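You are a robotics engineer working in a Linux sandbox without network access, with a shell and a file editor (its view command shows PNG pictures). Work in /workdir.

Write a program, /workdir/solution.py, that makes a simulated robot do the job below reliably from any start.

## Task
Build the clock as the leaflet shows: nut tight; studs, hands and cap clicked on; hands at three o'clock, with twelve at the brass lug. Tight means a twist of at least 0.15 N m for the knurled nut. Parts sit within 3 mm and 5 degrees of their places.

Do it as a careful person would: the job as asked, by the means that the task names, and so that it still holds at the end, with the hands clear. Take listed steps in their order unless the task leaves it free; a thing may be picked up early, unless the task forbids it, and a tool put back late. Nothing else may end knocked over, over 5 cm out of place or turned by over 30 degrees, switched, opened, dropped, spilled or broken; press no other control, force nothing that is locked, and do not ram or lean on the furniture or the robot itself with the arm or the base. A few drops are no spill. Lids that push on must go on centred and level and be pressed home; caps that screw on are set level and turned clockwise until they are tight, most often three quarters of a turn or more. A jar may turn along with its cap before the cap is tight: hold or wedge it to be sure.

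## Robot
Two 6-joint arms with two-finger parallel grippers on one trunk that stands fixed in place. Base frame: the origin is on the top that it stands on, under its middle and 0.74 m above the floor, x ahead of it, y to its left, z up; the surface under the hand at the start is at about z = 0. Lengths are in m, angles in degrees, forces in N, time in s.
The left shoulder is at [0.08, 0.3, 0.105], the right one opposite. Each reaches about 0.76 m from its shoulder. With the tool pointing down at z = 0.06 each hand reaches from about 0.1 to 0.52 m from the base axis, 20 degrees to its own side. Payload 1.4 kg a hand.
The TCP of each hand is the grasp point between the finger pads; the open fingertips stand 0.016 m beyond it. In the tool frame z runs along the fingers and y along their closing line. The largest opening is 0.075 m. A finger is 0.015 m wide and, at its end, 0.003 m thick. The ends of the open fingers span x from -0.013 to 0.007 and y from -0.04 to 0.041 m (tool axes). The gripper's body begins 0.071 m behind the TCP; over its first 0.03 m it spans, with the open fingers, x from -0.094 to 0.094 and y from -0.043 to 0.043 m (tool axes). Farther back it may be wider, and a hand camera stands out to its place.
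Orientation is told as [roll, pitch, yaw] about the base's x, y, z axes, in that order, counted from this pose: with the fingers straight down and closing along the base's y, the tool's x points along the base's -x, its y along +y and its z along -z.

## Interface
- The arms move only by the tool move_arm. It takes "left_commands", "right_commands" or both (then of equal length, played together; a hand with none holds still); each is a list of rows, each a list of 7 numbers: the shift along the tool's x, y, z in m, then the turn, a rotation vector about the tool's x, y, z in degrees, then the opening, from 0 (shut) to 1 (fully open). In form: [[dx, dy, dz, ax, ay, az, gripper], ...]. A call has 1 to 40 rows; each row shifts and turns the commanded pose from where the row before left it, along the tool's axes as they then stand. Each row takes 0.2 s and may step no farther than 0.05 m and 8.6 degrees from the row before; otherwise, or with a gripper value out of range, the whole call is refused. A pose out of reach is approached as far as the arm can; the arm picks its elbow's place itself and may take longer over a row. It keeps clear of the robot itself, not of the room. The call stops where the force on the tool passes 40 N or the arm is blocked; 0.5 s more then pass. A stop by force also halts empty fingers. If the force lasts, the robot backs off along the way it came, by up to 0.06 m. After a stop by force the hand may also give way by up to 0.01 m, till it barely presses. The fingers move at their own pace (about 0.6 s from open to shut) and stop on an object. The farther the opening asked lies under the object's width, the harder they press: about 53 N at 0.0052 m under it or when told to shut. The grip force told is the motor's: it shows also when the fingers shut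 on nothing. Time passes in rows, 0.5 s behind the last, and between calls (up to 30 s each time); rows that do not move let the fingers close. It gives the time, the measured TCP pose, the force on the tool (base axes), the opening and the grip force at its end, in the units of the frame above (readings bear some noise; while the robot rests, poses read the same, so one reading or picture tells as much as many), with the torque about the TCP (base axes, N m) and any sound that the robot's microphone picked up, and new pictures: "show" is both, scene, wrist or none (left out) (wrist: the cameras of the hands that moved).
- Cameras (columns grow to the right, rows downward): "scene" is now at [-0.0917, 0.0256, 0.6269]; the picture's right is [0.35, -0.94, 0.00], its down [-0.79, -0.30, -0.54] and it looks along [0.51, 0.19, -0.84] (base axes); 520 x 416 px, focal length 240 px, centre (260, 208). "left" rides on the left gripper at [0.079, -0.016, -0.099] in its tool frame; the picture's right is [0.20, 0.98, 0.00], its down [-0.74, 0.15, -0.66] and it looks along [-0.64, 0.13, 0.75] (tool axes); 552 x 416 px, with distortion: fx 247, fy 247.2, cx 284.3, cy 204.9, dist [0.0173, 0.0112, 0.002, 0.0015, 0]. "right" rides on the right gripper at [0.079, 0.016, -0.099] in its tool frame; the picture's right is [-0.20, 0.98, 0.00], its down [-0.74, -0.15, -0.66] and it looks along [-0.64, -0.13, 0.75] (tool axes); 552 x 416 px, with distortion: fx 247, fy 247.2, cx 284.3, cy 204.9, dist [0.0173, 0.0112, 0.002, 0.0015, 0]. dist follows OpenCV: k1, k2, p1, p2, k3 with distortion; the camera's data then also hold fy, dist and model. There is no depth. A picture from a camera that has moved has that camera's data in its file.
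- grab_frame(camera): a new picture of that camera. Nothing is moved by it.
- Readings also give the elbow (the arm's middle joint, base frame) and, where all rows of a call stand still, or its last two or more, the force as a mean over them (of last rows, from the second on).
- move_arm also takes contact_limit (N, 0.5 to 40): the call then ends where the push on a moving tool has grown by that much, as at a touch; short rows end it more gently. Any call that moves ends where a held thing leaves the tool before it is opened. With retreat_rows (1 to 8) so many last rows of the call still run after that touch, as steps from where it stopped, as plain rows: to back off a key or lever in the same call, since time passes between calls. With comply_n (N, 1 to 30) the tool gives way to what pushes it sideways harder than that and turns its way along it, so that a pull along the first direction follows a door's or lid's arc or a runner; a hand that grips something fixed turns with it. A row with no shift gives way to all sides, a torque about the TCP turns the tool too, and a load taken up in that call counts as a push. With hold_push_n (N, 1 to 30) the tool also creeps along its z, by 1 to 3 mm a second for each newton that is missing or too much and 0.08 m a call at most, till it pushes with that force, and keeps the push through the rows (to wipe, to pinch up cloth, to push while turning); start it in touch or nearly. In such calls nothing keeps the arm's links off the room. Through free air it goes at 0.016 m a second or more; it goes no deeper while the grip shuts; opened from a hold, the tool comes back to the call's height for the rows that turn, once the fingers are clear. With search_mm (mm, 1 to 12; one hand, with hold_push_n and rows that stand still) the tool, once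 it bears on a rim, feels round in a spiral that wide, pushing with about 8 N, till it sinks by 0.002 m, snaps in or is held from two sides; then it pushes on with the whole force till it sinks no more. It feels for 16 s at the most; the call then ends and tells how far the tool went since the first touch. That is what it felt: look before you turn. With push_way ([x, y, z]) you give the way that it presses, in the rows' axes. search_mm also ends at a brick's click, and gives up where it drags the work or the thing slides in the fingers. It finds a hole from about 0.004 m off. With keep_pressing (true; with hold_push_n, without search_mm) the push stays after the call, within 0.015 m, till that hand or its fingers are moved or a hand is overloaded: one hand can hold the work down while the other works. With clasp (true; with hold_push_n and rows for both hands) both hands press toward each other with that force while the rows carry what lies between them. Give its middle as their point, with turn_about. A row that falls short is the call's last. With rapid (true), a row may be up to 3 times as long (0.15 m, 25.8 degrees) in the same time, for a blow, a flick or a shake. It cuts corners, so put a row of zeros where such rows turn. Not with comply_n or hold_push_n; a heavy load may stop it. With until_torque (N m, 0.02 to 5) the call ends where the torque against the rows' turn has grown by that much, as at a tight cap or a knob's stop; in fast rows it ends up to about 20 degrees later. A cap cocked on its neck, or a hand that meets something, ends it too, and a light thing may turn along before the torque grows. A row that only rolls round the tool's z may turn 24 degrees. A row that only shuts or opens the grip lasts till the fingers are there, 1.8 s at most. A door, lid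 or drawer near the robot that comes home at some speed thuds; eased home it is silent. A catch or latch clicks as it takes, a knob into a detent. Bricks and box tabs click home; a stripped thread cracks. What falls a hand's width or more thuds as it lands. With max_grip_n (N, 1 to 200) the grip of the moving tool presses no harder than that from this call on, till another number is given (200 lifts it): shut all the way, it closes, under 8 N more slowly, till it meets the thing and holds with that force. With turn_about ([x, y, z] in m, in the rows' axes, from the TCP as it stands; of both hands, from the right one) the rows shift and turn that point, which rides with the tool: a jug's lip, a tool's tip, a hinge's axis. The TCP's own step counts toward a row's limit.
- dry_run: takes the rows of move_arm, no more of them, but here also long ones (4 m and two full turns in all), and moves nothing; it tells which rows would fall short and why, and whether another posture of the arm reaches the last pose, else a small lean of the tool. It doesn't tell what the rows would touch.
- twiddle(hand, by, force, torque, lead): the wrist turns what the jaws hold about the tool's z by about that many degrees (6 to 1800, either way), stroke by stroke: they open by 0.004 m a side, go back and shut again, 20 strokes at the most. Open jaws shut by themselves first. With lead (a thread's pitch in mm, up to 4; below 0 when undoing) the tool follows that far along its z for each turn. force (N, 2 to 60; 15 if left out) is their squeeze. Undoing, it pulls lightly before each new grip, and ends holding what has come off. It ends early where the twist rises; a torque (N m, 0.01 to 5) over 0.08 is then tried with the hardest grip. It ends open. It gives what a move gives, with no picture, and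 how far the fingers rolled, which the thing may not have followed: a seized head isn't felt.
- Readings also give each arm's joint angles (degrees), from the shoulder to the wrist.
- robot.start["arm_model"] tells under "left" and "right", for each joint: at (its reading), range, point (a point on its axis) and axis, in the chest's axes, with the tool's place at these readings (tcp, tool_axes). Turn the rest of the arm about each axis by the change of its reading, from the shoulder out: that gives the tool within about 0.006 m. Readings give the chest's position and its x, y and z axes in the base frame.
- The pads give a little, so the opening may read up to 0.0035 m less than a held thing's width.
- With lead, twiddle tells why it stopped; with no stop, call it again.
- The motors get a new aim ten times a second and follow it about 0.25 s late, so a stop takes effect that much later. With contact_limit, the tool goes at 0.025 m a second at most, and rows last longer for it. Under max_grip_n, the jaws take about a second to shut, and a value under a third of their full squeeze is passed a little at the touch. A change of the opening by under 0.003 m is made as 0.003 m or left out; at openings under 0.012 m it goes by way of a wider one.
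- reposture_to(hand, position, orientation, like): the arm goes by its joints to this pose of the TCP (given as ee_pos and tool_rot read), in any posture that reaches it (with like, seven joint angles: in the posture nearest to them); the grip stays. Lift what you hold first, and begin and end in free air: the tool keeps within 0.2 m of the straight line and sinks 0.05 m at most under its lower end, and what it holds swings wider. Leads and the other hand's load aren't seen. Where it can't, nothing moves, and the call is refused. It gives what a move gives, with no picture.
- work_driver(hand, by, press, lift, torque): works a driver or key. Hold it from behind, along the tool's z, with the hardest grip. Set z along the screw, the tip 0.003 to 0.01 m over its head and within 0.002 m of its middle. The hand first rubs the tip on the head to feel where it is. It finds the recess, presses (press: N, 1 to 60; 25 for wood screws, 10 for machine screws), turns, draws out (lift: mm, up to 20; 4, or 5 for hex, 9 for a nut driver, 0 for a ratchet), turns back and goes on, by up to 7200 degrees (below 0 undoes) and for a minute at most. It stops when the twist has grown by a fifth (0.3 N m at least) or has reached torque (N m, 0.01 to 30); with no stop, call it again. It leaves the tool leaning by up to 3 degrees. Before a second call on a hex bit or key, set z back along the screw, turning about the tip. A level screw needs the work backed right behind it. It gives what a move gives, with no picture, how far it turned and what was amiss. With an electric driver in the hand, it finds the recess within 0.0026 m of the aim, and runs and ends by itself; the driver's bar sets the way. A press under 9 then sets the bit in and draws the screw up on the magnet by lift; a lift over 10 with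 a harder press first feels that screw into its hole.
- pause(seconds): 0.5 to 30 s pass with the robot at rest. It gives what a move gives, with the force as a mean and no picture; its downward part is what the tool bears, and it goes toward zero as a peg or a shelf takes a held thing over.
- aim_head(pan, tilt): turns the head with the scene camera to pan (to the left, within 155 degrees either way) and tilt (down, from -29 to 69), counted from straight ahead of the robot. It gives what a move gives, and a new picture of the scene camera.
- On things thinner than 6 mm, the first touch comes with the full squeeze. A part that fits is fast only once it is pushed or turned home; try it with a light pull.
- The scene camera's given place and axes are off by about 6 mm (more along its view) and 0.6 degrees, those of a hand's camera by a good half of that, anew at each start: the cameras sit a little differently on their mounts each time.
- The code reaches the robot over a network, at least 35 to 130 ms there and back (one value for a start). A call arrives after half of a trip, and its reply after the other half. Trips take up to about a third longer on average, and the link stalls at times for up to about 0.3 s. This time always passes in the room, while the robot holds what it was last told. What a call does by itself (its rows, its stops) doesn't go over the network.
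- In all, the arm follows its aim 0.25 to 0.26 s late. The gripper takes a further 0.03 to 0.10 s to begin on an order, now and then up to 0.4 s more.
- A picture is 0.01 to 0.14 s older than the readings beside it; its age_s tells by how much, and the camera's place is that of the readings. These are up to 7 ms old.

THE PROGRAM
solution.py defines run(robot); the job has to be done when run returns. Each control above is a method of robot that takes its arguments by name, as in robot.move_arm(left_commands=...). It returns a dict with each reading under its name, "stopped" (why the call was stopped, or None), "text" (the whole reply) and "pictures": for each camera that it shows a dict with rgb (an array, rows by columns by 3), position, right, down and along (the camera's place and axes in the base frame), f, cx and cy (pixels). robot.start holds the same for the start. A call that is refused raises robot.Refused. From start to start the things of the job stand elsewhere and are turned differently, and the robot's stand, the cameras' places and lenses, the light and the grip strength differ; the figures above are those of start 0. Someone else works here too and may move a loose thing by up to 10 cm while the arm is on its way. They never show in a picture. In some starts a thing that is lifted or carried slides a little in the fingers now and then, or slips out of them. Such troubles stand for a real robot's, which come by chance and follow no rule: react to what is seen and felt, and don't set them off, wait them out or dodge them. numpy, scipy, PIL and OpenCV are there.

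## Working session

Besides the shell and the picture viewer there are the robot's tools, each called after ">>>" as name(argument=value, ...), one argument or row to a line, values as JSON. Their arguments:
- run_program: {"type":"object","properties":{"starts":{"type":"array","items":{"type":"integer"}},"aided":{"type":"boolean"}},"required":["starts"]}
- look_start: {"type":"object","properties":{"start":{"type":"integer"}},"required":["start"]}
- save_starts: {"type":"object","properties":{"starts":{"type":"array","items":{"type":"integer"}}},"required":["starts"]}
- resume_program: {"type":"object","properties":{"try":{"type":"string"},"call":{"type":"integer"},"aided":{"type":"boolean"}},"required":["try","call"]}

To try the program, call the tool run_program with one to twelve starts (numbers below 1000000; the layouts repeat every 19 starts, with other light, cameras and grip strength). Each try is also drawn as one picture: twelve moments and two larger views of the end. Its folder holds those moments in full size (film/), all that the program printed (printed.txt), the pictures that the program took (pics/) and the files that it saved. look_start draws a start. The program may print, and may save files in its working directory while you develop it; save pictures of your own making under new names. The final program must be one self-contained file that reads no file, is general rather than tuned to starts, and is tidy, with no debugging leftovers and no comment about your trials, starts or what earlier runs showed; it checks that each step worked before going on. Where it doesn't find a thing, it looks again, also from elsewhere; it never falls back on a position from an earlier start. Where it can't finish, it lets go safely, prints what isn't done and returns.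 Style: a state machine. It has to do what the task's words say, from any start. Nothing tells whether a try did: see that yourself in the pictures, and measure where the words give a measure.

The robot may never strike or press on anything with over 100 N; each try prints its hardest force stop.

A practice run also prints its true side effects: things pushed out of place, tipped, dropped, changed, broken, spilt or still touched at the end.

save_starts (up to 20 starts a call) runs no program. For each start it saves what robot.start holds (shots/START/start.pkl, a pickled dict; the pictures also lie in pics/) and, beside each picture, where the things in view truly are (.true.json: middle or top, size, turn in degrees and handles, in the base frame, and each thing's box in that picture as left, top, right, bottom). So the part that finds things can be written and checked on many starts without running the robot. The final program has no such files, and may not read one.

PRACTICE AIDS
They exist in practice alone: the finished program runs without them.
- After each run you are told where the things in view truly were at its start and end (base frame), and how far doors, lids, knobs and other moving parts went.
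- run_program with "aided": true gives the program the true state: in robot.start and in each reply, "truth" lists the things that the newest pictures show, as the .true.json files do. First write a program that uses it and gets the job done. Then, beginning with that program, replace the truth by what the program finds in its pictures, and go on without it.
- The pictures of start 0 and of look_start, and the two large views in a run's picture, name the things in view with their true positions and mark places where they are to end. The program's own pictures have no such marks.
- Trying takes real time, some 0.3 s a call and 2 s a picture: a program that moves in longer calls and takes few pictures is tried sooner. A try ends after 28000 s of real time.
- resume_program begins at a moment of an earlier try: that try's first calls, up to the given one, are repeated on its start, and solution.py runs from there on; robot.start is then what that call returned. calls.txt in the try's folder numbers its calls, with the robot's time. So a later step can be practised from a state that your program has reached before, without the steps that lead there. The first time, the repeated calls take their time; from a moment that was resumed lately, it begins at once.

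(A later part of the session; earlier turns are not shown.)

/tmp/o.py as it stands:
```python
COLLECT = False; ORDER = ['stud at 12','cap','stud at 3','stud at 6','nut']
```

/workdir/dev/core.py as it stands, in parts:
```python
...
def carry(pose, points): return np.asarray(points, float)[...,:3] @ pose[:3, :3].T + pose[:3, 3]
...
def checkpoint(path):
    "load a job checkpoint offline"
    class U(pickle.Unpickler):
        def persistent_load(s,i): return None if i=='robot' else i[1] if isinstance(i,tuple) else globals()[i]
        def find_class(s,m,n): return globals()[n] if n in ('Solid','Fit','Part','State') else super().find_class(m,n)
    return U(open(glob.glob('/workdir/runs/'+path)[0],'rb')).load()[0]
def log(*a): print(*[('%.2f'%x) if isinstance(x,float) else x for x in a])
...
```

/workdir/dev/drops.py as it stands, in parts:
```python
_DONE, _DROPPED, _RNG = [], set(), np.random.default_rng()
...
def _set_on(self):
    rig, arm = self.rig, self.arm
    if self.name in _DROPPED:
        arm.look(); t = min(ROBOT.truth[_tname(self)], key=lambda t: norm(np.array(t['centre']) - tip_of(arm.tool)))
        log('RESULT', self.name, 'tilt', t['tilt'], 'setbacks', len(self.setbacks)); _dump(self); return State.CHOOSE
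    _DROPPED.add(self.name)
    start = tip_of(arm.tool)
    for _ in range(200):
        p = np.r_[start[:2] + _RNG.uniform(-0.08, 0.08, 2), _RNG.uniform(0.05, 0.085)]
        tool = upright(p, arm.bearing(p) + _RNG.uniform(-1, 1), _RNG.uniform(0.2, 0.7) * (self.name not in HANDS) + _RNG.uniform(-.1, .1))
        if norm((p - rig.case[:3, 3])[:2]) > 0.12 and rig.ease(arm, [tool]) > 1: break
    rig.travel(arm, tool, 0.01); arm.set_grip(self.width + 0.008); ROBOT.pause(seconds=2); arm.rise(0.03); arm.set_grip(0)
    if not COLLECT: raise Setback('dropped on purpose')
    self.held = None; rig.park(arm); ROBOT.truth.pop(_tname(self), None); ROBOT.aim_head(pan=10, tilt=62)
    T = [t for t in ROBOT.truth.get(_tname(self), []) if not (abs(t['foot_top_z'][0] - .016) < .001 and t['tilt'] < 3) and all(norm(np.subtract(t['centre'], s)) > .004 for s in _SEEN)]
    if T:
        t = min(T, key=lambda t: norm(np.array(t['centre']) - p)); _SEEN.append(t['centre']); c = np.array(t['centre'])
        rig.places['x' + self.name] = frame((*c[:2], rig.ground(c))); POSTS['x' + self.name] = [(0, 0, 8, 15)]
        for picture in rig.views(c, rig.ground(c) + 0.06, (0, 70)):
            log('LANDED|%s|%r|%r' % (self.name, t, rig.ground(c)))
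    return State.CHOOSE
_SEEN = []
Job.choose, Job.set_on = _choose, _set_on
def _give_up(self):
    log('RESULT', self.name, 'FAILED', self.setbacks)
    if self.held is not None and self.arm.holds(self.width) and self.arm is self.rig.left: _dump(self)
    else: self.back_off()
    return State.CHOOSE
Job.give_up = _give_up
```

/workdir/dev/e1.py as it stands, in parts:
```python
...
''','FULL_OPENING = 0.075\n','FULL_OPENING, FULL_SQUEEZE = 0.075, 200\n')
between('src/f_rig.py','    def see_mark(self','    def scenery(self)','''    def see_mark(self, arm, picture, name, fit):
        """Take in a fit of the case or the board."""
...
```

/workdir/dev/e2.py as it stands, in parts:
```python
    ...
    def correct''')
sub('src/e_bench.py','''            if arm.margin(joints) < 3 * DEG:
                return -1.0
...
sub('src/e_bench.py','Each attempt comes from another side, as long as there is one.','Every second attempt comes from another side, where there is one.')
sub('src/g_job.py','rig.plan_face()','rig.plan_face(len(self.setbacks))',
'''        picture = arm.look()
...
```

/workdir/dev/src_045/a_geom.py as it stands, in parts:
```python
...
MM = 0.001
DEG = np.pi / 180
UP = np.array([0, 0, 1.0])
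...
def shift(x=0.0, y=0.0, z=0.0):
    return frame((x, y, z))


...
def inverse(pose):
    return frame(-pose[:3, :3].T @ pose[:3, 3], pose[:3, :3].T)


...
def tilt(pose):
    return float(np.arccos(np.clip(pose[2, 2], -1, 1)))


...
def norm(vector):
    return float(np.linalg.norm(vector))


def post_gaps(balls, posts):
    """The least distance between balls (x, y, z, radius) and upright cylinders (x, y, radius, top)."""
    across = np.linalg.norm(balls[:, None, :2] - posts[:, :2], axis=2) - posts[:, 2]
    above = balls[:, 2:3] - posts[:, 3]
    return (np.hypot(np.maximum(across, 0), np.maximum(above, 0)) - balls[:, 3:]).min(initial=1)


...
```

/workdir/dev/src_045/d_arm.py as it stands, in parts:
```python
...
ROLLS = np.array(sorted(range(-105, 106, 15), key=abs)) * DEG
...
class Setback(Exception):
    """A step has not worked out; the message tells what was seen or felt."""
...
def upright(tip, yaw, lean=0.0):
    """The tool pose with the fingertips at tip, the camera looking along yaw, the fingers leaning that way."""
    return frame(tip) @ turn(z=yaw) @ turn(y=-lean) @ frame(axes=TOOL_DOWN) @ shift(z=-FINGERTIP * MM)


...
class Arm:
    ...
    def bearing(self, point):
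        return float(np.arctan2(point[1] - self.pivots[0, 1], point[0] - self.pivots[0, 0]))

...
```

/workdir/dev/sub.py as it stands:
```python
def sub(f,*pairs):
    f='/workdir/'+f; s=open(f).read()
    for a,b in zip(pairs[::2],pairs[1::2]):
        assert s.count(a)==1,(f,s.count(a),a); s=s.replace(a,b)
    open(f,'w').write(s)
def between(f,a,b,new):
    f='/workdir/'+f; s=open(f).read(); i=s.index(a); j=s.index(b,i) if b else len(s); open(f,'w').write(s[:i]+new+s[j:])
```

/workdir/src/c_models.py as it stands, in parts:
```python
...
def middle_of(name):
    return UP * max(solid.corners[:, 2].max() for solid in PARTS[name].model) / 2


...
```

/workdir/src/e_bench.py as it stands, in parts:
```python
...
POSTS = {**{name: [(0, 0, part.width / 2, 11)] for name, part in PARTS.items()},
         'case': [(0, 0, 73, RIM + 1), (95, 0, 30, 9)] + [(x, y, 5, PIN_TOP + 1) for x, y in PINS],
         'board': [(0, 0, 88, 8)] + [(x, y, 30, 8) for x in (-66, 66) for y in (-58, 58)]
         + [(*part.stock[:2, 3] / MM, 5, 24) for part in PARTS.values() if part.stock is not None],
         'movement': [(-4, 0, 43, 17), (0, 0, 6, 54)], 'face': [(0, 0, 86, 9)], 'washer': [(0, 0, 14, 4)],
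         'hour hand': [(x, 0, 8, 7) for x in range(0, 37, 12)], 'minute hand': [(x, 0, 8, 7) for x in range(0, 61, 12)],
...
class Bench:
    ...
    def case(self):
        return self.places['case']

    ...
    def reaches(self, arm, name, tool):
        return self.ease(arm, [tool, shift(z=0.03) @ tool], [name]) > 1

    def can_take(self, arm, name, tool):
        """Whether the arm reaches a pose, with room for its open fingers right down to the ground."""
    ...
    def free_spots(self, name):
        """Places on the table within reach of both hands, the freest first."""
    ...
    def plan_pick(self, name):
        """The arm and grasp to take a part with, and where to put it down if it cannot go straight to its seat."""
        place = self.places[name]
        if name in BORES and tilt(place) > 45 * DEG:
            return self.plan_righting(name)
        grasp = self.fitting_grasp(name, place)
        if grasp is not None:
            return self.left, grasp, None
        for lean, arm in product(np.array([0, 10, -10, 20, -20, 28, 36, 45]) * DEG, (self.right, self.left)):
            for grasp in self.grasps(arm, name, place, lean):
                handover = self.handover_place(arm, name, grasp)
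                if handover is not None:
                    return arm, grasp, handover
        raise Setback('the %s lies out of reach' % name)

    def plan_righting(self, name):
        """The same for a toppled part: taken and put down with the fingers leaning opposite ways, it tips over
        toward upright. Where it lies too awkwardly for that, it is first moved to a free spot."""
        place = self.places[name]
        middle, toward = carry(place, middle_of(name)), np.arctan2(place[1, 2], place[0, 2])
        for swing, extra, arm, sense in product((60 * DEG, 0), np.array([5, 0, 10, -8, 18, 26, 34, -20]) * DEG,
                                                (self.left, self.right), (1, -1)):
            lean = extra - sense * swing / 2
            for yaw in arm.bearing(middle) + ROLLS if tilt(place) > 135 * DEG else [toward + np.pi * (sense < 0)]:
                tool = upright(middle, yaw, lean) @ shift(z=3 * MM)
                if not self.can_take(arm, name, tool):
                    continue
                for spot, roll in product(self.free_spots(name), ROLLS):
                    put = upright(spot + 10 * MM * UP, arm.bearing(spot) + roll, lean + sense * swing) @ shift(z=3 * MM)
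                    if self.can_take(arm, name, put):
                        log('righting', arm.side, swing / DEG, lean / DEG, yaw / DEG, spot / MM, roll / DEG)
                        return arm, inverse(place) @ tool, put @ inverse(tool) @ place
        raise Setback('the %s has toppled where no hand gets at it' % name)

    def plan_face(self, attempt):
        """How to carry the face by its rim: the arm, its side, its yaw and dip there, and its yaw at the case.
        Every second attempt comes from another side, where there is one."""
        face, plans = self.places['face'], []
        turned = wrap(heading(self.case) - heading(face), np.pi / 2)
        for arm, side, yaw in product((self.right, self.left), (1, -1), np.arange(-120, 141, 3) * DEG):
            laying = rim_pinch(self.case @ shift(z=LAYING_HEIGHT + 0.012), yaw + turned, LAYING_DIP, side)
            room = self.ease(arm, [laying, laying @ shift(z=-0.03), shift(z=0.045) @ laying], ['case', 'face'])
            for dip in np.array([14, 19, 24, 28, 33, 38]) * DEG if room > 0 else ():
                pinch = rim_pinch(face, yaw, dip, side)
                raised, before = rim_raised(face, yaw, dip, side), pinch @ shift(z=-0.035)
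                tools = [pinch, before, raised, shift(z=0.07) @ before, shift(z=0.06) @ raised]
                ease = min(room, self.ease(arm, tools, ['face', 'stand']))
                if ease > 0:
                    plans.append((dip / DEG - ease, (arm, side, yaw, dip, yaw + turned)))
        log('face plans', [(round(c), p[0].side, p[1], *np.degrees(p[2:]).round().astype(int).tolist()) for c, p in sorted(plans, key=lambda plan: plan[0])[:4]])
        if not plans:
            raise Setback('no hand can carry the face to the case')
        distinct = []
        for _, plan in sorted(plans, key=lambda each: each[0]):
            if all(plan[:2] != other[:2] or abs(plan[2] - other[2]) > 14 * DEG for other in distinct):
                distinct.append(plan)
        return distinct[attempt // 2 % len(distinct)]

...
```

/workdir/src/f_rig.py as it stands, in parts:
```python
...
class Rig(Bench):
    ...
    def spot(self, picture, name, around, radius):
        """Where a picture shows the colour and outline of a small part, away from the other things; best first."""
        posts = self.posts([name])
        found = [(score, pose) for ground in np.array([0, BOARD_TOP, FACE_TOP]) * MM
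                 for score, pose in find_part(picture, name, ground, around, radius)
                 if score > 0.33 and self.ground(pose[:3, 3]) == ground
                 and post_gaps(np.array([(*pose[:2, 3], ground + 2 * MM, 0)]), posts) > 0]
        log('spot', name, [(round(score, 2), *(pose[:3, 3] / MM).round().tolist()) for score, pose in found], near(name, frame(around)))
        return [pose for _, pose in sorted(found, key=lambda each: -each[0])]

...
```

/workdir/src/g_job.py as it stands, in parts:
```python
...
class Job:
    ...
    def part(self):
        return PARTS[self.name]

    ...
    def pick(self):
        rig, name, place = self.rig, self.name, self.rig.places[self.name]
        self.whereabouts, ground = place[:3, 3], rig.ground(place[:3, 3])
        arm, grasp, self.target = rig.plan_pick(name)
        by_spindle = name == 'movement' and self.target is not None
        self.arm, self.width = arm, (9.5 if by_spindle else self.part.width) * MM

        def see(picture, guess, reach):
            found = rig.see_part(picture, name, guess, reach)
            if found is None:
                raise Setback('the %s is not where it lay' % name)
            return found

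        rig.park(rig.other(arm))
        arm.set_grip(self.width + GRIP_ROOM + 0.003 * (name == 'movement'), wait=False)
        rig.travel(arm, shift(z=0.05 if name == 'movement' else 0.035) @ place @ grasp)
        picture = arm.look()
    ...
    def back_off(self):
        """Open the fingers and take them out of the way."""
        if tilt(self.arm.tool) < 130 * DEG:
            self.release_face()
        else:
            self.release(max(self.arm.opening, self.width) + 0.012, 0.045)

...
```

```bash
cd /workdir && grep -h RESULT runs/048_*/log.txt | cut -c1-60 | awk '{$1="";print}' | tr '\n' ';'; echo; for s in 71 72; do grep -E "\] (lie |righting|put |grip )" runs/048_start$s/log.txt | grep -v "grip" | sed -e 's/ F \[.*//' -e 's/\.00//g' | cut -c1-130 | head -34; done
```

```text
 RESULT stud at 12 tilt 0 setbacks 1; RESULT cap FAILED ['dropped on purpose', 'the cap had; RESULT stud at 3 tilt 90 setbacks 4; RESULT stud at 6 FAILED ['dropped on purpose', 'the st; RESULT nut tilt 0 setbacks 1; RESULT stud at 12 FAILED ['dropped on purpose', 'the s; RESULT cap tilt 0 setbacks 1; RESULT stud at 3 tilt 0 setbacks 5; RESULT stud at 6 FAILED ['dropped on purpose', 'the st; RESULT nut tilt 0 setbacks 1; RESULT stud at 12 tilt 0 setbacks 2; RESULT cap FAILED ['dropped on purpose', 'the cap has; RESULT stud at 3 FAILED ['dropped on purpose', 'the st; RESULT stud at 6 tilt 0 setbacks 2; RESULT nut tilt 180 setbacks 1; RESULT stud at 12 FAILED ['dropped on purpose', 'the s; RESULT cap FAILED ['dropped on purpose', 'the cap is n; RESULT stud at 3 FAILED ['dropped on purpose', 'the st; RESULT stud at 6 FAILED ['dropped on purpose', 'the st; RESULT nut tilt 0 setbacks 1; RESULT stud at 12 tilt 0 setbacks 1; RESULT cap tilt 0 setbacks 2; RESULT stud at 3 FAILED ['the fingers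 did not close on; RESULT stud at 6 FAILED ['dropped on purpose', 'the st; RESULT nut FAILED ['dropped on purpose', 'the nut has; RESULT stud at 12 FAILED ['dropped on purpose', 'the s; RESULT cap FAILED ['dropped on purpose', 'the fingers; RESULT stud at 3 FAILED ['dropped on purpose', 'the st; RESULT stud at 6 FAILED ['dropped on purpose', 'the st; RESULT nut tilt 180 setbacks 1;
[68] lie stud at 12 [44.4  35.21] 24.73 135 21.80 T<[202. -64.  22.] -74.0 0 [16. 27.]>
[93] put right tip [196.7 115.7   1.8]
[104] lie stud at 12 [50.7  40.88] 25.37 120 22.78 T<[192. 115.   6.] -105.0 0 [ 0. 11.]>
[159] put right tip [194.9 114.9   5.4]
[201] lie cap [37.88 40.57] 23.04 240 11.18 T<[290.  77.   5.] 84.0 180 [ 0. 10.]>
[201] righting left 60 -25 -103.95 [195. 115.   0.] -15
[228] put left tip [196.1 113.3  10.3]
[246] lie cap [38.33 43.48] 21.89 135 18.83 T<[199. 107.   5.] 119.0 180 [ 0. 10.]>
[246] righting left 60 -25 -54.42 [195. 115.   0.] -15
[270] put left tip [196.5 114.1   9.9]
[288] lie cap [39.56 43.05] 23.70 135 18.22 T<[200. 107.   5.] 102.0 180 [ 0. 10.]>
[288] righting left 60 -25 -54.34 [195. 115.   0.] -15
[315] put left tip [196.8 112.6  10.4]
[332] lie cap [43.74 50.43] 24.98 135 19.94 T<[199. 107.   5.] 86.0 180 [ 0. 10.]>
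[332] righting left 60 -25 -54.42 [195. 115.   0.] -15
[354] put left tip [195.6 114.3  10. ]
[372] lie cap [44.5  47.91] 23.15 135 17.15 T<[199. 108.   5.] 67.0 180 [ 0. 10.]>
[372] righting left 60 -25 -54.27 [195. 115.   0.] -15
[393] put left tip [195.9 114.1   9.9]
[411] lie cap [39.69 45.07] 24.65 135 19.58 T<[200. 108.   5.] 49.0 180 [ 0. 10.]>
[411] righting left 60 -25 -54.06 [195. 115.   0.] -15
[435] put left tip [196.  113.5   9.4]
[460] lie stud at 3 [38.62 24.94] 43.83 345 34.28 T<[ 154. -106.    7.] 79.0 86 [-3. 16.]>
[460] righting left 0 5 -15 [195. 115.   0.] 0
[485] put left tip [195.9 113.9   7.3]
[502] lie stud at 3 [33.43 20.6 ] 37.69 315 34.06 T<[196. 117.   7.] 37.0 86 [-3. 16.]>
[502] righting left 60 -25 -45 [195. 115.   0.] -15
[525] put left tip [195.7 112.7  11.2]
[543] lie stud at 3 [48.55 38.36] 25.44 315 25.20 T<[195. 118.   6.] -2.0 0 [ 0. 11.]>
[582] lie stud at 3 [40.95 33.5 ] 40.02 120 38.85 T<[185.  86.   7.] 34.0 90 [-1. 15.]>
[644] lie stud at 6 [49.45 53.61] 24.35 120 21.06 T<[ 293. -176.    6.] 45.0 180 [ 0. 11.]>
[644] righting left 60 35 -64.17 [195. 115.   0.] 0
[671] lie stud at 6 [51.14 58.96] 27.69 120 22.65 T<[ 293. -176.    6.] 45.0 180 [ 0. 11.]>
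[671] righting left 60 35 -64.17 [195. 115.   0.] 0
[72] lie stud at 12 [41.42 58.22] 25.46 210 22.03 T<[277. -39.  14.] 169.0 180 [ 8. 19.]>
[72] righting left 60 35 32.08 [135. 130.   0.] 0
[100] put left tip [134.6 131.1   5.8]
[118] lie stud at 12 [34.9  54.86] 20.52 90 15.12 T<[137. 141.   6.] 71.0 180 [ 0. 11.]>
[118] righting left 60 -25 -65.08 [135. 130.   0.] -45
[142] put left tip [134.1 129.3   9.3]
[160] lie stud at 12 [40.09 58.06] 22.48 150 17.62 T<[133. 125.   6.] 24.0 180 [ 0. 11.]>
[160] righting left 60 -25 -68.28 [135. 130.   0.] -45
[183] put left tip [133.4 128.9   9.8]
[201] lie stud at 12 [38.87 56.57] 20.46 195 20.03 T<[133. 125.   6.] -13.0 180 [ 0. 11.]>
[201] righting left 60 -25 -68.32 [135. 130.   0.] -45
[221] put left tip [134.6 129.4  10.6]
[239] lie stud at 12 [38.94 58.22] 22.05 195 20.33 T<[134. 125.   6.] -50.0 180 [ 0. 11.]>
[239] righting left 60 -25 -68 [135. 130.   0.] -45
[260] put left tip [134.8 127.8   9.8]
[278] lie stud at 12 [38.86 59.4 ] 22.28 195 19.82 T<[135. 125.   6.] -94.0 180 [ 0. 11.]>
[278] righting left 60 -25 -67.88 [135. 130.   0.] -45
[299] put left tip [133.7 129.4  10.9]
[330] put right tip [135.8 130.7   6.6]
[370] lie cap [35.16 20.97] 25.88 120 19.72 T<[132. -19.   5.] 158.0 0 [ 0. 10.]>
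[432] lie stud at 3 [28.14 17.3 ] 31.91 75 31.60 T<[180. -93.  15.] -27.0 88 [ 5. 24.]>
[432] righting left 60 30 255 [135. 130.   0.] 0
[460] put left tip [134.8 131.1   7.5]
[477] lie stud at 3 [37.2  56.26] 20.23 135 15.09 T<[118. 111.   6.] -134.0 180 [ 0. 11.]>
[477] righting left 60 -25 -74 [135. 130.   0.] -45
[499] put left tip [135.2 119.3  20.4]
[517] lie stud at 3 [36.16 41.61] 18.48 195 16.43 T<[144. 131.   6.] 148.0 0 [ 0. 11.]>
[517] righting left 60 -25 -64.45 [135. 130.   0.] -45
[539] put left tip [135.7 119.2  20.6]
[557] lie stud at 3 [20.12 16.29] 38.62 285 27.90 T<[115. 120.   7.] -177.0 86 [-3. 16.]>
[557] righting left 60 -25 -75 [135. 130.   0.] -45
[578] put left tip [136.2 120.6  17.1]
[596] lie stud at 3 [33.81 23.82] 19.59 180 15.61 T<[138. 125.   6.] 102.0 0 [ 0. 11.]>
[656] lie stud at 6 [20.29  9.73] 42.89 165 35.96 T<[296. -91.  15.] 76.0 88 [ 5. 25.]>
```

```bash
cd /workdir && sed -n 70,100p dev/rec.py | cut -c1-220; ls runs | cut -d_ -f1 | uniq -c | awk '{printf "%s:%s ",$2,$1}'; echo; for r in 028 030 031 032 034 037 038 041 043; do grep -HE "SETBACK.*(left the tool|slipped)|LOSS" runs/${r}_*/log.txt 2>/dev/null | sed -e 's#runs/##' -e 's#/log.txt##' -e 's/the \(left\|right\) hand was stopped in row//' | cut -c1-150; done | grep -i "stud\|cap\|nut\|washer" | head -50
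```

```text
    open('log.txt', 'w').write('\n'.join(_LOG) + '\n')
    if STOP and STOP(job, st): raise KeyboardInterrupt
_run = run
def run(robot):
    global ROBOT
    ROBOT = Recorder(robot)
    try:
        if RESUME:
            job, st, _BASE[0], known = _U(open(RESUME, 'rb')).load(); ROBOT.truth = {**known, **ROBOT.truth}; job.run(State[{'TURN_FACE': 'CHECK_FACE'}.get(st, st)])
        else: _run(ROBOT)
    except KeyboardInterrupt: pass
    except Exception: log(traceback.format_exc()); print(traceback.format_exc()[-600:])
    open('log.txt', 'w').write('\n'.join(_LOG) + '\n')
    seen = {}
    for f in _FITS: f['fit'] = tuple(f['fit']); f['solids'] = seen.setdefault(id(f['solids']), (f['solids'], [tuple(s) for s in f['solids']]))[1]
    pickle.dump(dict(base=_BASE[0], calls=_CALLS, fits=_FITS, looks=_LOOKS, start={k: v for k, v in robot.start.items() if k != 'pictures'}), open('rec.pkl', 'wb'))
def log_loss(job):
    rig, arm = job.rig, job.arm
    try:
        arm.look()
        log('TRUTH', job.name, truth(_NAMES.get(job.name, 'hour stud')))
    except Setback as e: log('again', e)
002:1 003:1 004:1 005:6 006:1 007:2 008:1 009:1 010:1 011:2 012:1 013:1 014:1 015:1 016:1 017:1 018:1 019:1 020:1 021:1 022:1 023:2 024:1 025:1 026:8 027:12 028:12 029:1 030:1 031:1 032:12 033:1 034:10 035:1 036:2 037:12 038:12 039:1 040:1 041:12 042:4 043:12 044:10 045:7 046:8 047:12 048:6 
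028_start11:[1022] SETBACK cap the left hand did not get there (stopped in row 14 (left hand): the held thing left the tool; the commanded pose is now
028_start11:[1046] SETBACK cap the left hand did not get there (stopped in row 3 (left hand): the held thing left the tool; the commanded pose is now 
034_start20:[261] SETBACK washer  1 (left hand): the held thing left the tool
037_start46:[148] SETBACK washer  1 (left hand): the held thing left the tool
037_start47:[666] SETBACK minute hand  6 (left hand): the held thing left the tool
038_start52:[469] SETBACK stud at 9  6 (left hand): the held thing left the tool
041_start60:[244] SETBACK nut  12 (left hand): the held thing left the tool
043_start74:[666] SETBACK minute hand  5 (left hand): the held thing left the tool
043_start77:[538] SETBACK minute hand  5 (left hand): the held thing left the tool
043_start79:[690] SETBACK minute hand  3 (right hand): the held thing left the tool
```

```bash
cd /workdir/dev && cat > t46.py <<'E'
from core import *
import re
from multiprocessing import Pool
cases=[]
for d in sorted(glob.glob('/workdir/runs/048_*')):
    last=None;seen=set()
    for l in open(d+'/log.txt'):
        m=re.match(r'\[(\d+)\] ===== PICK',l)
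        if m: last=m.group(1)
        if '] lie ' in l: lie=l[l.index('T<'):].strip()
        if 'SETBACK' in l and ('no hand gets' in l or 'out of reach' in l):
            key=l.split('SETBACK')[1]
            if key not in seen: seen.add(key); cases.append((os.path.basename(d),last,lie))
def one(c):
    job=checkpoint('%s/ck_%s_PICK.pkl'%c[:2]); rig,name=job.rig,job.name; place=rig.places[name]
    middle=carry(place,middle_of(name)); toward=np.arctan2(place[1,2],place[0,2])
    posts=rig.posts([name]); gap=np.sort(np.linalg.norm(posts[:,:2]-middle[:2],axis=1)-posts[:,2]+ (posts[:,3]<0.012))[:2]
    out='%s %s %s tilt %d gaps %s'%(c[0][-2:],name,c[2],tilt(place)/DEG,(gap/MM).round())
    for yaws,tag in (([toward,toward+np.pi],'along'),([toward+np.pi/2,toward-np.pi/2],'ends'),(np.arange(0,360,15)*DEG,'any')):
        r=t=0
        for arm,yaw,lean in product((rig.left,rig.right),yaws,np.arange(-30,41,10)*DEG):
            tool=upright(middle,yaw,lean)@shift(z=3*MM)
            r+=rig.reaches(arm,name,tool); t+=rig.can_take(arm,name,tool)
        out+=' | %s reach %d take %d'%(tag,r,t)
    return out
with Pool(8) as P:
    for l in P.map(one,cases): print(l)
E
python t46.py; cd ..; grep -E "\] (see |lie |ground|righting|  ground)|SETBACK" runs/048_start75/log.txt | grep -A7 "lie cap" | head -12 | cut -c1-150;  grep -E "\] (see |lie |ground|righting|  ground)|SETBACK" runs/048_start71/log.txt | grep -A6 "lie stud at 6" | head -14 | cut -c1-150
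```

```text
72 stud at 6 T<[296. -91.  15.] 76.0 88 [ 5. 25.]> tilt 88 gaps [18. 24.] | along reach 11 take 0 | ends reach 7 take 6 | any reach 131 take 45
73 cap T<[49. 22.  6.] -58.0 90 [-1. 13.]> tilt 88 gaps [ 8. 15.] | along reach 5 take 0 | ends reach 0 take 0 | any reach 18 take 0
73 cap T<[49. 22.  6.] -58.0 90 [-1. 13.]> tilt 0 gaps [ 7. 15.] | along reach 3 take 0 | ends reach 0 take 0 | any reach 12 take 0
75 stud at 12 T<[93. 39.  6.] 29.0 180 [ 0. 11.]> tilt 180 gaps [24. 49.] | along reach 0 take 0 | ends reach 2 take 0 | any reach 13 take 0
75 stud at 12 T<[108. -17.  22.] -105.0 0 [16. 27.]> tilt 0 gaps [-1.  1.] | along reach 0 take 0 | ends reach 0 take 0 | any reach 0 take 0
75 stud at 3 T<[  93. -118.   15.] 149.0 88 [ 5. 24.]> tilt 88 gaps [11. 13.] | along reach 0 take 0 | ends reach 7 take 3 | any reach 51 take 9
75 stud at 6 T<[168. -30.  15.] -159.0 87 [ 5. 24.]> tilt 88 gaps [12. 20.] | along reach 12 take 0 | ends reach 10 take 8 | any reach 129 take 31
77 stud at 3 T<[233. -36.  15.] 161.0 88 [ 5. 25.]> tilt 88 gaps [ 7. 34.] | along reach 12 take 0 | ends reach 15 take 15 | any reach 165 take 69
77 nut T<[329.  -3.  18.] 17.0 42 [ 5. 30.]> tilt 88 gaps [1. 3.] | along reach 16 take 0 | ends reach 15 take 0 | any reach 166 take 0
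77 nut T<[329.  -3.  18.] 17.0 42 [ 5. 30.]> tilt 0 gaps [1. 4.] | along reach 2 take 0 | ends reach 0 take 0 | any reach 2 take 0
78 stud at 12 T<[182. -55.  22.] -97.0 0 [16. 27.]> tilt 0 gaps [-1.  1.] | along reach 0 take 0 | ends reach 0 take 0 | any reach 0 take 0
78 stud at 12 T<[176. -18.  15.] 175.0 88 [ 6. 24.]> tilt 88 gaps [7. 9.] | along reach 5 take 0 | ends reach 3 take 0 | any reach 56 take 19
78 cap T<[224. 392.   6.] -60.0 90 [-1. 13.]> tilt 0 gaps [ 8. 14.] | along reach 3 take 0 | ends reach 0 take 0 | any reach 13 take 0
78 stud at 3 T<[205.  14.  15.] -72.0 86 [ 5. 24.]> tilt 88 gaps [19. 24.] | along reach 18 take 0 | ends reach 11 take 4 | any reach 170 take 61
78 stud at 6 T<[205.  14.  15.] -74.0 86 [ 5. 24.]> tilt 88 gaps [20. 23.] | along reach 16 take 0 | ends reach 10 take 1 | any reach 157 take 56
[187] lie cap [36.83 24.97] 41.52 75 34.64 T<[ 204. -152.   14.] -20.0 90 [ 7. 21.]>
[187] righting left 60.00 35.00 255.00 [140. 130.   0.] 0.00
[191] see cap 0.89 36 [ -0.     0.65   0.85   1.17 -87.99  -1.21] T<[ 204. -152.   14.] -20.0 90 [ 7. 21.]>
[197]   ground off 3.88
[198] see cap 0.25 15 [ -0.18  12.41  -4.77  -0.46 -88.     0.47] T<[ 204. -152.   14.] -20.0 90 [ 7. 21.]>
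[198] SETBACK cap the cap is not where it lay
[206] see cap 0.34 29 [ 5.87 -2.71 -0.01  0.   -0.   -0.03] T<[ 204. -152.   14.] -20.0 90 [ 7. 21.]>
[210] see cap 0.86 28 [ 0.89  0.83 -0.    0.   -0.   -0.12] T<[ 204. -152.   14.] -20.0 90 [ 7. 21.]>
[216] lie cap [37.3  26.38] 40.18 75 31.76 T<[ 204. -152.   14.] -20.0 90 [ 7. 21.]>
[216] righting left 60.00 35.00 255.00 [140. 130.   0.] 0.00
[220] see cap 0.89 35 [ -0.03   0.02   0.02   0.65 -88.    -0.67] T<[ 204. -152.   14.] -20.0 90 [ 7. 21.]>
[226]   ground off 4.57
[644] lie stud at 6 [49.45 53.61] 24.35 120 21.06 T<[ 293. -176.    6.] 45.0 180 [ 0. 11.]>
[644] righting left 60.00 35.00 -64.17 [195. 115.   0.] 0.00
[647] see stud at 6 0.88 41 [  -2.93   -2.27   -0.04 -180.     -0.35   -0.  ] T<[ 293. -176.    6.] 45.0 180 [ 0. 11.]>
[653]   ground off 2.78
[654] see stud at 6 0.41 46 [  5.08   9.32   0.07 180.     0.15  -0.  ] T<[ 293. -176.    6.] 45.0 180 [ 0. 11.]>
[654] SETBACK stud at 6 the stud at 6 is not where it lay
[664] see stud at 6 0.94 34 [ 0.08 -0.17  0.01 -0.    0.    0.1 ] T<[ 293. -176.    6.] 45.0 180 [ 0. 11.]>
[671] lie stud at 6 [51.14 58.96] 27.69 120 22.65 T<[ 293. -176.    6.] 45.0 180 [ 0. 11.]>
[671] righting left 60.00 35.00 -64.17 [195. 115.   0.] 0.00
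[674] see stud at 6 0.88 40 [  -4.67   -2.82   -0.05 -180.      0.11   -0.  ] T<[ 293. -176.    6.] 45.0 180 [ 0. 11.]>
[681]   ground off 2.42
[682] see stud at 6 0.38 46 [  6.11   9.75   0.07 180.    -0.36  -0.  ] T<[ 293. -176.    6.] 45.0 180 [ 0. 11.]>
[682] SETBACK stud at 6 the stud at 6 is not where it lay
[692] see stud at 6 0.94 33 [ 0.59  0.2   0.01 -0.    0.    0.04] T<[ 293. -176.    6.] 45.0 180 [ 0. 11.]>
```

```bash
cd /workdir/dev && python - <<'E'
from sub import *
between('src/e_bench.py','    def plan_righting(','    def plan_face(','''    def plan_righting(self, name):
        """The same for a toppled part. Taken with the fingers leaning back from its top and put down with them
        leaning forward, it tips over toward upright. Where it lies badly for that, it is first moved as it lies."""
        place = self.places[name]
        middle, top = carry(place, middle_of(name)), np.arctan2(place[1, 2], place[0, 2])
        inverted = tilt(place) > 135 * DEG
        tipping = [(-32, 45, 0)] if inverted else [(-25, 35, 0), (-15, 40, 0)]
        moving = [(lean, lean, across) for lean in (0, 12, -12, 24) for across in (0, 90, -90, 180)]
        for (lean, final, across), arm in product(np.radians(tipping + moving), (self.left, self.right)):
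            for yaw in arm.bearing(middle) + ROLLS if inverted else [top + across]:
                tool = upright(middle, yaw, lean) @ shift(z=3 * MM)
                for spot, roll in product(self.free_spots(name), ROLLS) if self.can_take(arm, name, tool) else ():
                    put = upright(spot + 10 * MM * UP, arm.bearing(spot) + roll + across, final) @ shift(z=3 * MM)
                    if self.can_take(arm, name, put):
                        log('righting', arm.side, lean / DEG, final / DEG, across / DEG, yaw / DEG, spot / MM, roll / DEG)
                        return arm, inverse(place) @ tool, put @ inverse(tool) @ place
        raise Setback('the %s has toppled where no hand gets at it' % name)

''')
sub('src/g_job.py','''        self.arm, self.width = arm, (9.5 if by_spindle else self.part.width) * MM
''','''        self.arm, self.width = arm, (9.5 if by_spindle else self.part.width) * MM
        if abs(grasp[2, 1]) > 0.7:
            self.width = 2 * norm(middle_of(name)) + MM
''')
sub('src/f_rig.py','''                 and post_gaps(np.array([(*pose[:2, 3], ground + 2 * MM, 0)]), posts) > 0]''','''                 and post_gaps(np.r_[pose[:2, 3], ground, 0] + MM * np.array([(0, 0, 2, 0), (0, 0, 12, 3)]), posts) > 0]''')
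sub('dev/drops.py','''    else: self.back_off()
''','''    else: self.back_off()
    if self.name in self.rig.places:
        self.rig.places['x' + self.name] = self.rig.places.pop(self.name); POSTS['x' + self.name] = [(0, 0, 12, 15)]
''','''_SEEN = []
''','''_SEEN = []
def print(*a): pass
''',"p = np.r_[start[:2] + _RNG.uniform(-0.08, 0.08, 2), _RNG.uniform(0.05, 0.085)]","p = np.r_[start[:2] + (rig.case[:2, 3] - start[:2]) * _RNG.uniform(0, .7) + _RNG.uniform(-0.03, 0.03, 2), _RNG.uniform(0.05, 0.085)]")
E
cd /workdir; echo "COLLECT = False; ORDER = ['stud at 12','cap','stud at 3','stud at 6', 'stud at 9']" > /tmp/o.py; dev/build.sh /tmp/o.py dev/drops.py
```

```text
(no output)
```

>>> run_program(
  starts=[71,72,73,77,78,82],
  aided=true,
)

```text
start 71: the program ran to its end; ended at 1141 s after 700 calls; force stops 0; side effects: none; picture: runs/049_start71/film.png
truly, at the start (base frame, m): clock movement middle [0.476, 0.007, 0.027], turned 138.0 degrees; poured clock face middle [0.328, 0.367, 0.034], turned -105.0 degrees; washer middle [0.307, 0.006, 0.018], turned -74.0 degrees; knurled nut middle [0.324, -0.052, 0.019], turned -74.0 degrees; hour hand middle [0.271, -0.012, 0.019], turned -74.0 degrees; minute hand middle [0.255, -0.103, 0.019], turned 16.0 degrees; drying puck middle [0.328, 0.367, 0.015], turned -125.0 degrees; clock case middle [0.357, 0.15, 0.021], turned -90.0 degrees; long frame rail middle [0.332, 0.505, 0.011], turned 0.0 degrees; short frame rail middle [0.332, 0.554, 0.011], turned 0.0 degrees; peg board middle [0.268, -0.068, 0.01], turned -74.0 degrees; long frame rail middle [0.332, 0.603, 0.011], turned 0.0 degrees; short frame rail middle [0.332, 0.652, 0.011], turned 0.0 degrees; clock leaflet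 middle [0.666, 0.025, 0.133], turned -88.0 degrees
truly, at the end (base frame, m): clock movement middle [0.476, 0.007, 0.027], turned 138.0 degrees; poured clock face middle [0.328, 0.367, 0.034], turned -105.0 degrees; washer middle [0.307, 0.006, 0.018], turned -74.0 degrees; knurled nut middle [0.324, -0.052, 0.019], turned -74.0 degrees; hour stud middle [0.339, 0.148, 0.016], turned 157.0 degrees; hour stud middle [0.283, 0.092, 0.006], turned 27.0 degrees; hour stud middle [0.338, 0.148, 0.027], turned -158.0 degrees; hour stud middle [0.338, 0.148, 0.038], turned -163.0 degrees; hour hand middle [0.281, -0.005, 0.016], turned -32.0 degrees; minute hand middle [0.255, -0.103, 0.019], turned 16.0 degrees; centre cap middle [0.299, 0.047, 0.006], turned -71.0 degrees; long frame rail middle [0.332, 0.505, 0.011], turned 0.0 degrees; short frame rail middle [0.332, 0.554, 0.011], turned 0.0 degrees; long frame rail middle [0.332, 0.603, 0.011], turned 0.0 degrees; short frame rail middle [0.332, 0.652, 0.011], turned 0.0 degrees; peg board middle [0.268, -0.068, 0.01], turned -74.0 degrees

start 72: the program ran to its end; ended at 1645 s after 907 calls; force stops 1, the hardest at 42 N; side effects: none; picture: runs/049_start72/film.png
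truly, at the start (base frame, m): clock movement middle [0.163, -0.226, 0.027], turned 16.0 degrees; poured clock face middle [0.283, 0.364, 0.034], turned -103.0 degrees; washer middle [0.329, -0.009, 0.018], turned -102.0 degrees; knurled nut middle [0.317, -0.068, 0.019], turned -102.0 degrees; hour stud middle [0.213, 0.021, 0.022], turned -102.0 degrees; hour stud middle [0.204, -0.022, 0.022], turned -102.0 degrees; hour stud middle [0.195, -0.065, 0.022], turned -102.0 degrees; hour stud middle [0.187, -0.108, 0.022], turned -102.0 degrees; hour hand middle [0.289, -0.008, 0.019], turned -102.0 degrees; minute hand middle [0.233, -0.081, 0.019], turned -12.0 degrees; clock case middle [0.307, 0.15, 0.021], turned -90.0 degrees; long frame rail middle [0.282, 0.505, 0.011], turned 0.0 degrees; clock leaflet middle [0.563, 0.092, 0.133], turned -81.0 degrees; short frame rail middle [0.282, 0.554, 0.011], turned 0.0 degrees; peg board middle [0.26, -0.056, 0.01], turned -102.0 degrees; long frame rail middle [0.282, 0.603, 0.011], turned 0.0 degrees
truly, at the end (base frame, m): clock movement middle [0.163, -0.226, 0.027], turned 16.0 degrees; poured clock face middle [0.283, 0.364, 0.034], turned -103.0 degrees; washer middle [0.331, -0.008, 0.018], turned -103.0 degrees; knurled nut middle [0.318, -0.066, 0.019], turned -103.0 degrees; hour stud middle [0.138, 0.13, 0.007], turned 65.0 degrees; hour stud middle [0.238, -0.082, 0.014], turned -148.0 degrees; hour stud middle [0.288, 0.124, 0.016], turned -12.0 degrees; hour hand middle [0.291, -0.006, 0.019], turned -104.0 degrees; minute hand middle [0.249, -0.087, 0.015], turned -49.0 degrees; long frame rail middle [0.282, 0.505, 0.011], turned 0.0 degrees; short frame rail middle [0.282, 0.554, 0.011],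 turned 0.0 degrees; long frame rail middle [0.282, 0.603, 0.011], turned 0.0 degrees; short frame rail middle [0.282, 0.652, 0.011], turned 0.0 degrees; peg board middle [0.261, -0.053, 0.01], turned -103.0 degrees; back board middle [0.282, 0.83, 0.016], turned -90.0 degrees; clock case middle [0.307, 0.15, 0.021], turned -90.0 degrees

start 73: the program ran to its end; ended at 1689 s after 1032 calls; force stops 0; side effects: none; picture: runs/049_start73/film.png
truly, at the start (base frame, m): clock movement middle [0.417, -0.027, 0.027], turned 163.0 degrees; poured clock face middle [0.372, 0.354, 0.034], turned -61.0 degrees; washer middle [0.268, -0.036, 0.018], turned -60.0 degrees; knurled nut middle [0.298, -0.088, 0.019], turned -60.0 degrees; hour stud middle [0.161, -0.09, 0.022], turned -60.0 degrees; hour stud middle [0.183, -0.128, 0.022], turned -60.0 degrees; hour stud middle [0.205, -0.166, 0.022], turned -60.0 degrees; hour stud middle [0.226, -0.205, 0.022], turned -60.0 degrees; hour hand middle [0.237, -0.062, 0.019], turned -60.0 degrees; minute hand middle [0.243, -0.153, 0.019], turned 30.0 degrees; drying puck middle [0.372, 0.354, 0.015], turned -81.0 degrees; clock case middle [0.357, 0.15, 0.021], turned -90.0 degrees; long frame rail middle [0.332, 0.505, 0.011], turned 0.0 degrees; peg board middle [0.247, -0.117, 0.01], turned -60.0 degrees; short frame rail middle [0.332, 0.554, 0.011], turned 0.0 degrees; clock leaflet middle [0.62, 0.068, 0.133], turned -92.0 degrees
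truly, at the end (base frame, m): clock movement middle [0.417, -0.027, 0.027], turned 163.0 degrees; poured clock face middle [0.372, 0.354, 0.034], turned -61.0 degrees; washer middle [0.268, -0.036, 0.018], turned -60.0 degrees; knurled nut middle [0.297, -0.088, 0.019], turned -60.0 degrees; hour stud middle [0.337, 0.149, 0.016], turned -111.0 degrees; hour stud middle [0.341, 0.121, 0.016], turned -52.0 degrees; hour stud middle [0.336, 0.15, 0.037], turned 89.0 degrees; hour stud middle [0.358, 0.139, 0.016], turned 66.0 degrees; hour hand middle [0.235, -0.063, 0.019], turned -65.0 degrees; minute hand middle [0.243, -0.154, 0.019], turned 30.0 degrees; centre cap middle [0.336, 0.15, 0.026], turned 20.0 degrees; long frame rail middle [0.332, 0.505, 0.011], turned 0.0 degrees; short frame rail middle [0.332, 0.554, 0.011], turned 0.0 degrees; long frame rail middle [0.332, 0.603, 0.011], turned 0.0 degrees; peg board middle [0.247, -0.117, 0.01], turned -60.0 degrees; short frame rail middle [0.332, 0.652, 0.011], turned 0.0 degrees

start 77: the program ran to its end; ended at 1151 s after 781 calls; force stops 0; side effects: none; picture: runs/049_start77/film.png
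truly, at the start (base frame, m): clock movement middle [0.462, -0.032, 0.027], turned 131.0 degrees; poured clock face middle [0.325, 0.348, 0.034], turned -82.0 degrees; washer middle [0.358, 0.006, 0.018], turned -83.0 degrees; knurled nut middle [0.365, -0.054, 0.019], turned -83.0 degrees; hour hand middle [0.319, -0.006, 0.019], turned -83.0 degrees; minute hand middle [0.289, -0.093, 0.019], turned 7.0 degrees; centre cap middle [0.372, -0.113, 0.021], turned -83.0 degrees; drying puck middle [0.325, 0.348, 0.015], turned -102.0 degrees; clock case middle [0.357, 0.15, 0.021], turned -90.0 degrees; long frame rail middle [0.332, 0.505, 0.011], turned 0.0 degrees; peg board middle [0.307, -0.06, 0.01], turned -83.0 degrees; short frame rail middle [0.332, 0.554, 0.011], turned 0.0 degrees; clock leaflet middle [0.676, 0.197, 0.133], turned -91.0 degrees; long frame rail middle [0.332, 0.603, 0.011], turned 0.0 degrees; short frame rail middle [0.332, 0.652, 0.011], turned 0.0 degrees
truly, at the end (base frame, m): clock movement middle [0.462, -0.032, 0.027], turned 131.0 degrees; poured clock face middle [0.325, 0.348, 0.034], turned -82.0 degrees; washer middle [0.358, 0.006, 0.018], turned -83.0 degrees; knurled nut middle [0.365, -0.053, 0.019], turned -83.0 degrees; hour stud middle [0.338, 0.148, 0.016], turned 38.0 degrees; hour stud middle [0.337, 0.148, 0.027], turned -37.0 degrees; hour stud middle [0.358, 0.129, 0.017], turned -92.0 degrees; hour stud middle [0.337, 0.149, 0.038], turned -18.0 degrees; hour hand middle [0.319, -0.005, 0.019], turned -83.0 degrees; minute hand middle [0.288, -0.092, 0.019], turned 8.0 degrees; centre cap middle [0.369, 0.142, 0.015], turned 102.0 degrees; long frame rail middle [0.332, 0.505, 0.011], turned 0.0 degrees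; short frame rail middle [0.332, 0.554, 0.011], turned 0.0 degrees; long frame rail middle [0.332, 0.603, 0.011], turned 0.0 degrees; short frame rail middle [0.332, 0.652, 0.011], turned 0.0 degrees; peg board middle [0.306, -0.06, 0.01], turned -83.0 degrees

start 78: the program ran to its end; ended at 1691 s after 998 calls; force stops 0; side effects: none; picture: runs/049_start78/film.png
truly, at the start (base frame, m): clock movement middle [0.462, -0.09, 0.027], turned -168.0 degrees; poured clock face middle [0.338, 0.364, 0.034], turned -79.0 degrees; washer middle [0.311, 0.012, 0.018], turned -97.0 degrees; knurled nut middle [0.304, -0.048, 0.019], turned -97.0 degrees; hour stud middle [0.187, -0.011, 0.022], turned -97.0 degrees; hour stud middle [0.182, -0.055, 0.022], turned -97.0 degrees; hour stud middle [0.176, -0.098, 0.022], turned -97.0 degrees; hour hand middle [0.27, 0.01, 0.019], turned -97.0 degrees; minute hand middle [0.22, -0.068, 0.019], turned -7.0 degrees; drying puck middle [0.338, 0.364, 0.015], turned -99.0 degrees; clock case middle [0.357, 0.15, 0.021], turned -90.0 degrees; clock leaflet middle [0.621, 0.205, 0.133], turned -81.0 degrees; long frame rail middle [0.332, 0.505, 0.011], turned 0.0 degrees; short frame rail middle [0.332, 0.554, 0.011], turned 0.0 degrees; peg board middle [0.245, -0.04, 0.01], turned -97.0 degrees; long frame rail middle [0.332, 0.603, 0.011], turned 0.0 degrees
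truly, at the end (base frame, m): clock movement middle [0.462, -0.09, 0.027], turned -168.0 degrees; poured clock face middle [0.338, 0.364, 0.034], turned -79.0 degrees; washer middle [0.311, 0.012, 0.018], turned -97.0 degrees; knurled nut middle [0.303, -0.048, 0.019], turned -97.0 degrees; hour stud middle [0.336, 0.149, 0.016], turned 143.0 degrees; hour stud middle [0.377, 0.153, 0.017], turned -58.0 degrees; hour hand middle [0.27, 0.01, 0.019], turned -97.0 degrees; minute hand middle [0.229, -0.07, 0.015], turned -26.0 degrees; centre cap middle [0.334, 0.149, 0.026], turned 19.0 degrees; long frame rail middle [0.332, 0.505, 0.011], turned 0.0 degrees; short frame rail middle [0.332, 0.554, 0.011], turned 0.0 degrees; long frame rail middle [0.332, 0.603, 0.011], turned 0.0 degrees; short frame rail middle [0.332, 0.652, 0.011], turned 0.0 degrees; peg board middle [0.245, -0.04, 0.01], turned -97.0 degrees; back board middle [0.332, 0.83, 0.016], turned -90.0 degrees; clock case middle [0.357, 0.15, 0.021], turned -90.0 degrees

start 82: the program ran to its end; ended at 1100 s after 718 calls; force stops 0; side effects: none; picture: runs/049_start82/film.png
truly, at the start (base frame, m): clock movement middle [0.467, -0.094, 0.027], turned -7.0 degrees; poured clock face middle [0.386, 0.338, 0.034], turned -80.0 degrees; washer middle [0.274, -0.035, 0.018], turned -82.0 degrees; knurled nut middle [0.282, -0.095, 0.019], turned -82.0 degrees; hour hand middle [0.235, -0.047, 0.019], turned -82.0 degrees; minute hand middle [0.207, -0.135, 0.019], turned 8.0 degrees; drying puck middle [0.386, 0.338, 0.015], turned -100.0 degrees; clock case middle [0.357, 0.15, 0.021], turned -90.0 degrees; long frame rail middle [0.332, 0.505, 0.011], turned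 0.0 degrees; short frame rail middle [0.332, 0.554, 0.011], turned 0.0 degrees; peg board middle [0.224, -0.102, 0.01], turned -82.0 degrees; clock leaflet middle [0.617, 0.073, 0.133], turned -90.0 degrees; long frame rail middle [0.332, 0.603, 0.011], turned 0.0 degrees; short frame rail middle [0.332, 0.652, 0.011], turned 0.0 degrees
truly, at the end (base frame, m): clock movement middle [0.467, -0.094, 0.027], turned -7.0 degrees; poured clock face middle [0.386, 0.338, 0.034], turned -80.0 degrees; washer middle [0.274, -0.035, 0.018], turned -82.0 degrees; knurled nut middle [0.282, -0.095, 0.019], turned -82.0 degrees; hour stud middle [0.337, 0.149, 0.016], turned 105.0 degrees; hour stud middle [0.357, 0.153, 0.017], turned -154.0 degrees; hour stud middle [0.347, 0.137, 0.016], turned 112.0 degrees; hour stud middle [0.337, 0.148, 0.027], turned -146.0 degrees; hour hand middle [0.234, -0.048, 0.019], turned -82.0 degrees; minute hand middle [0.206, -0.135, 0.019], turned 8.0 degrees; centre cap middle [0.359, 0.131, 0.016], turned -91.0 degrees; long frame rail middle [0.332, 0.505, 0.011], turned 0.0 degrees; short frame rail middle [0.332, 0.554, 0.011], turned 0.0 degrees; long frame rail middle [0.332, 0.603, 0.011], turned 0.0 degrees; short frame rail middle [0.332, 0.652, 0.011], turned 0.0 degrees; peg board middle [0.224, -0.103, 0.01], turned -82.0 degrees
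```

```bash
cd /workdir && for s in runs/049_*; do echo $s; grep -E "\] (lie |righting|RESULT|SETBACK)" $s/log.txt | grep -v "dropped on purpose$\|turned over$" | sed -e 's/\.00//g' -e 's/\] lie [a-z]* \(at [0-9]* \)\?/] lie /' -e 's/\.[0-9][0-9]\?//g' -e 's/ \[[- 0-9]*\. *[-0-9]*\.\]>/>/' | cut -c1-75 | sed -e 's/SETBACK \(stud at [0-9]*\|cap\) the//' -e 's/FAILED.*/FAILED/'; done > /tmp/l49; wc /tmp/l49; grep RESULT /tmp/l49 | awk '{$1="";$2="";print}' | tr '\n' ';'
```

```text
  225  2332 10908 /tmp/l49
  stud at 12 tilt 0 setbacks 4;  cap FAILED;  stud at 3 FAILED;  stud at 6 tilt 0 setbacks 3;  stud at 9 tilt 1 setbacks 1;  stud at 12 tilt 0 setbacks 1;  cap tilt 139 setbacks 1;  stud at 3 FAILED;  stud at 6 FAILED;  stud at 9 tilt 0 setbacks 5;  stud at 12 tilt 0 setbacks 3;  cap tilt 0 setbacks 1;  stud at 3 tilt 0 setbacks 6;  stud at 6 tilt 0 setbacks 6;  stud at 9 tilt 0 setbacks 3;  stud at 12 tilt 0 setbacks 3;  cap tilt 139 setbacks 1;  stud at 3 tilt 0 setbacks 3;  stud at 6 tilt 0 setbacks 5;  stud at 9 tilt 0 setbacks 3;  stud at 12 tilt 0 setbacks 4;  cap tilt 0 setbacks 5;  stud at 3 tilt 0 setbacks 1;  stud at 6 FAILED;  stud at 9 tilt 0 setbacks 4;  stud at 12 tilt 1 setbacks 2;  cap FAILED;  stud at 3 tilt 0 setbacks 1;  stud at 6 FAILED;  stud at 9 tilt 0 setbacks 2;
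```

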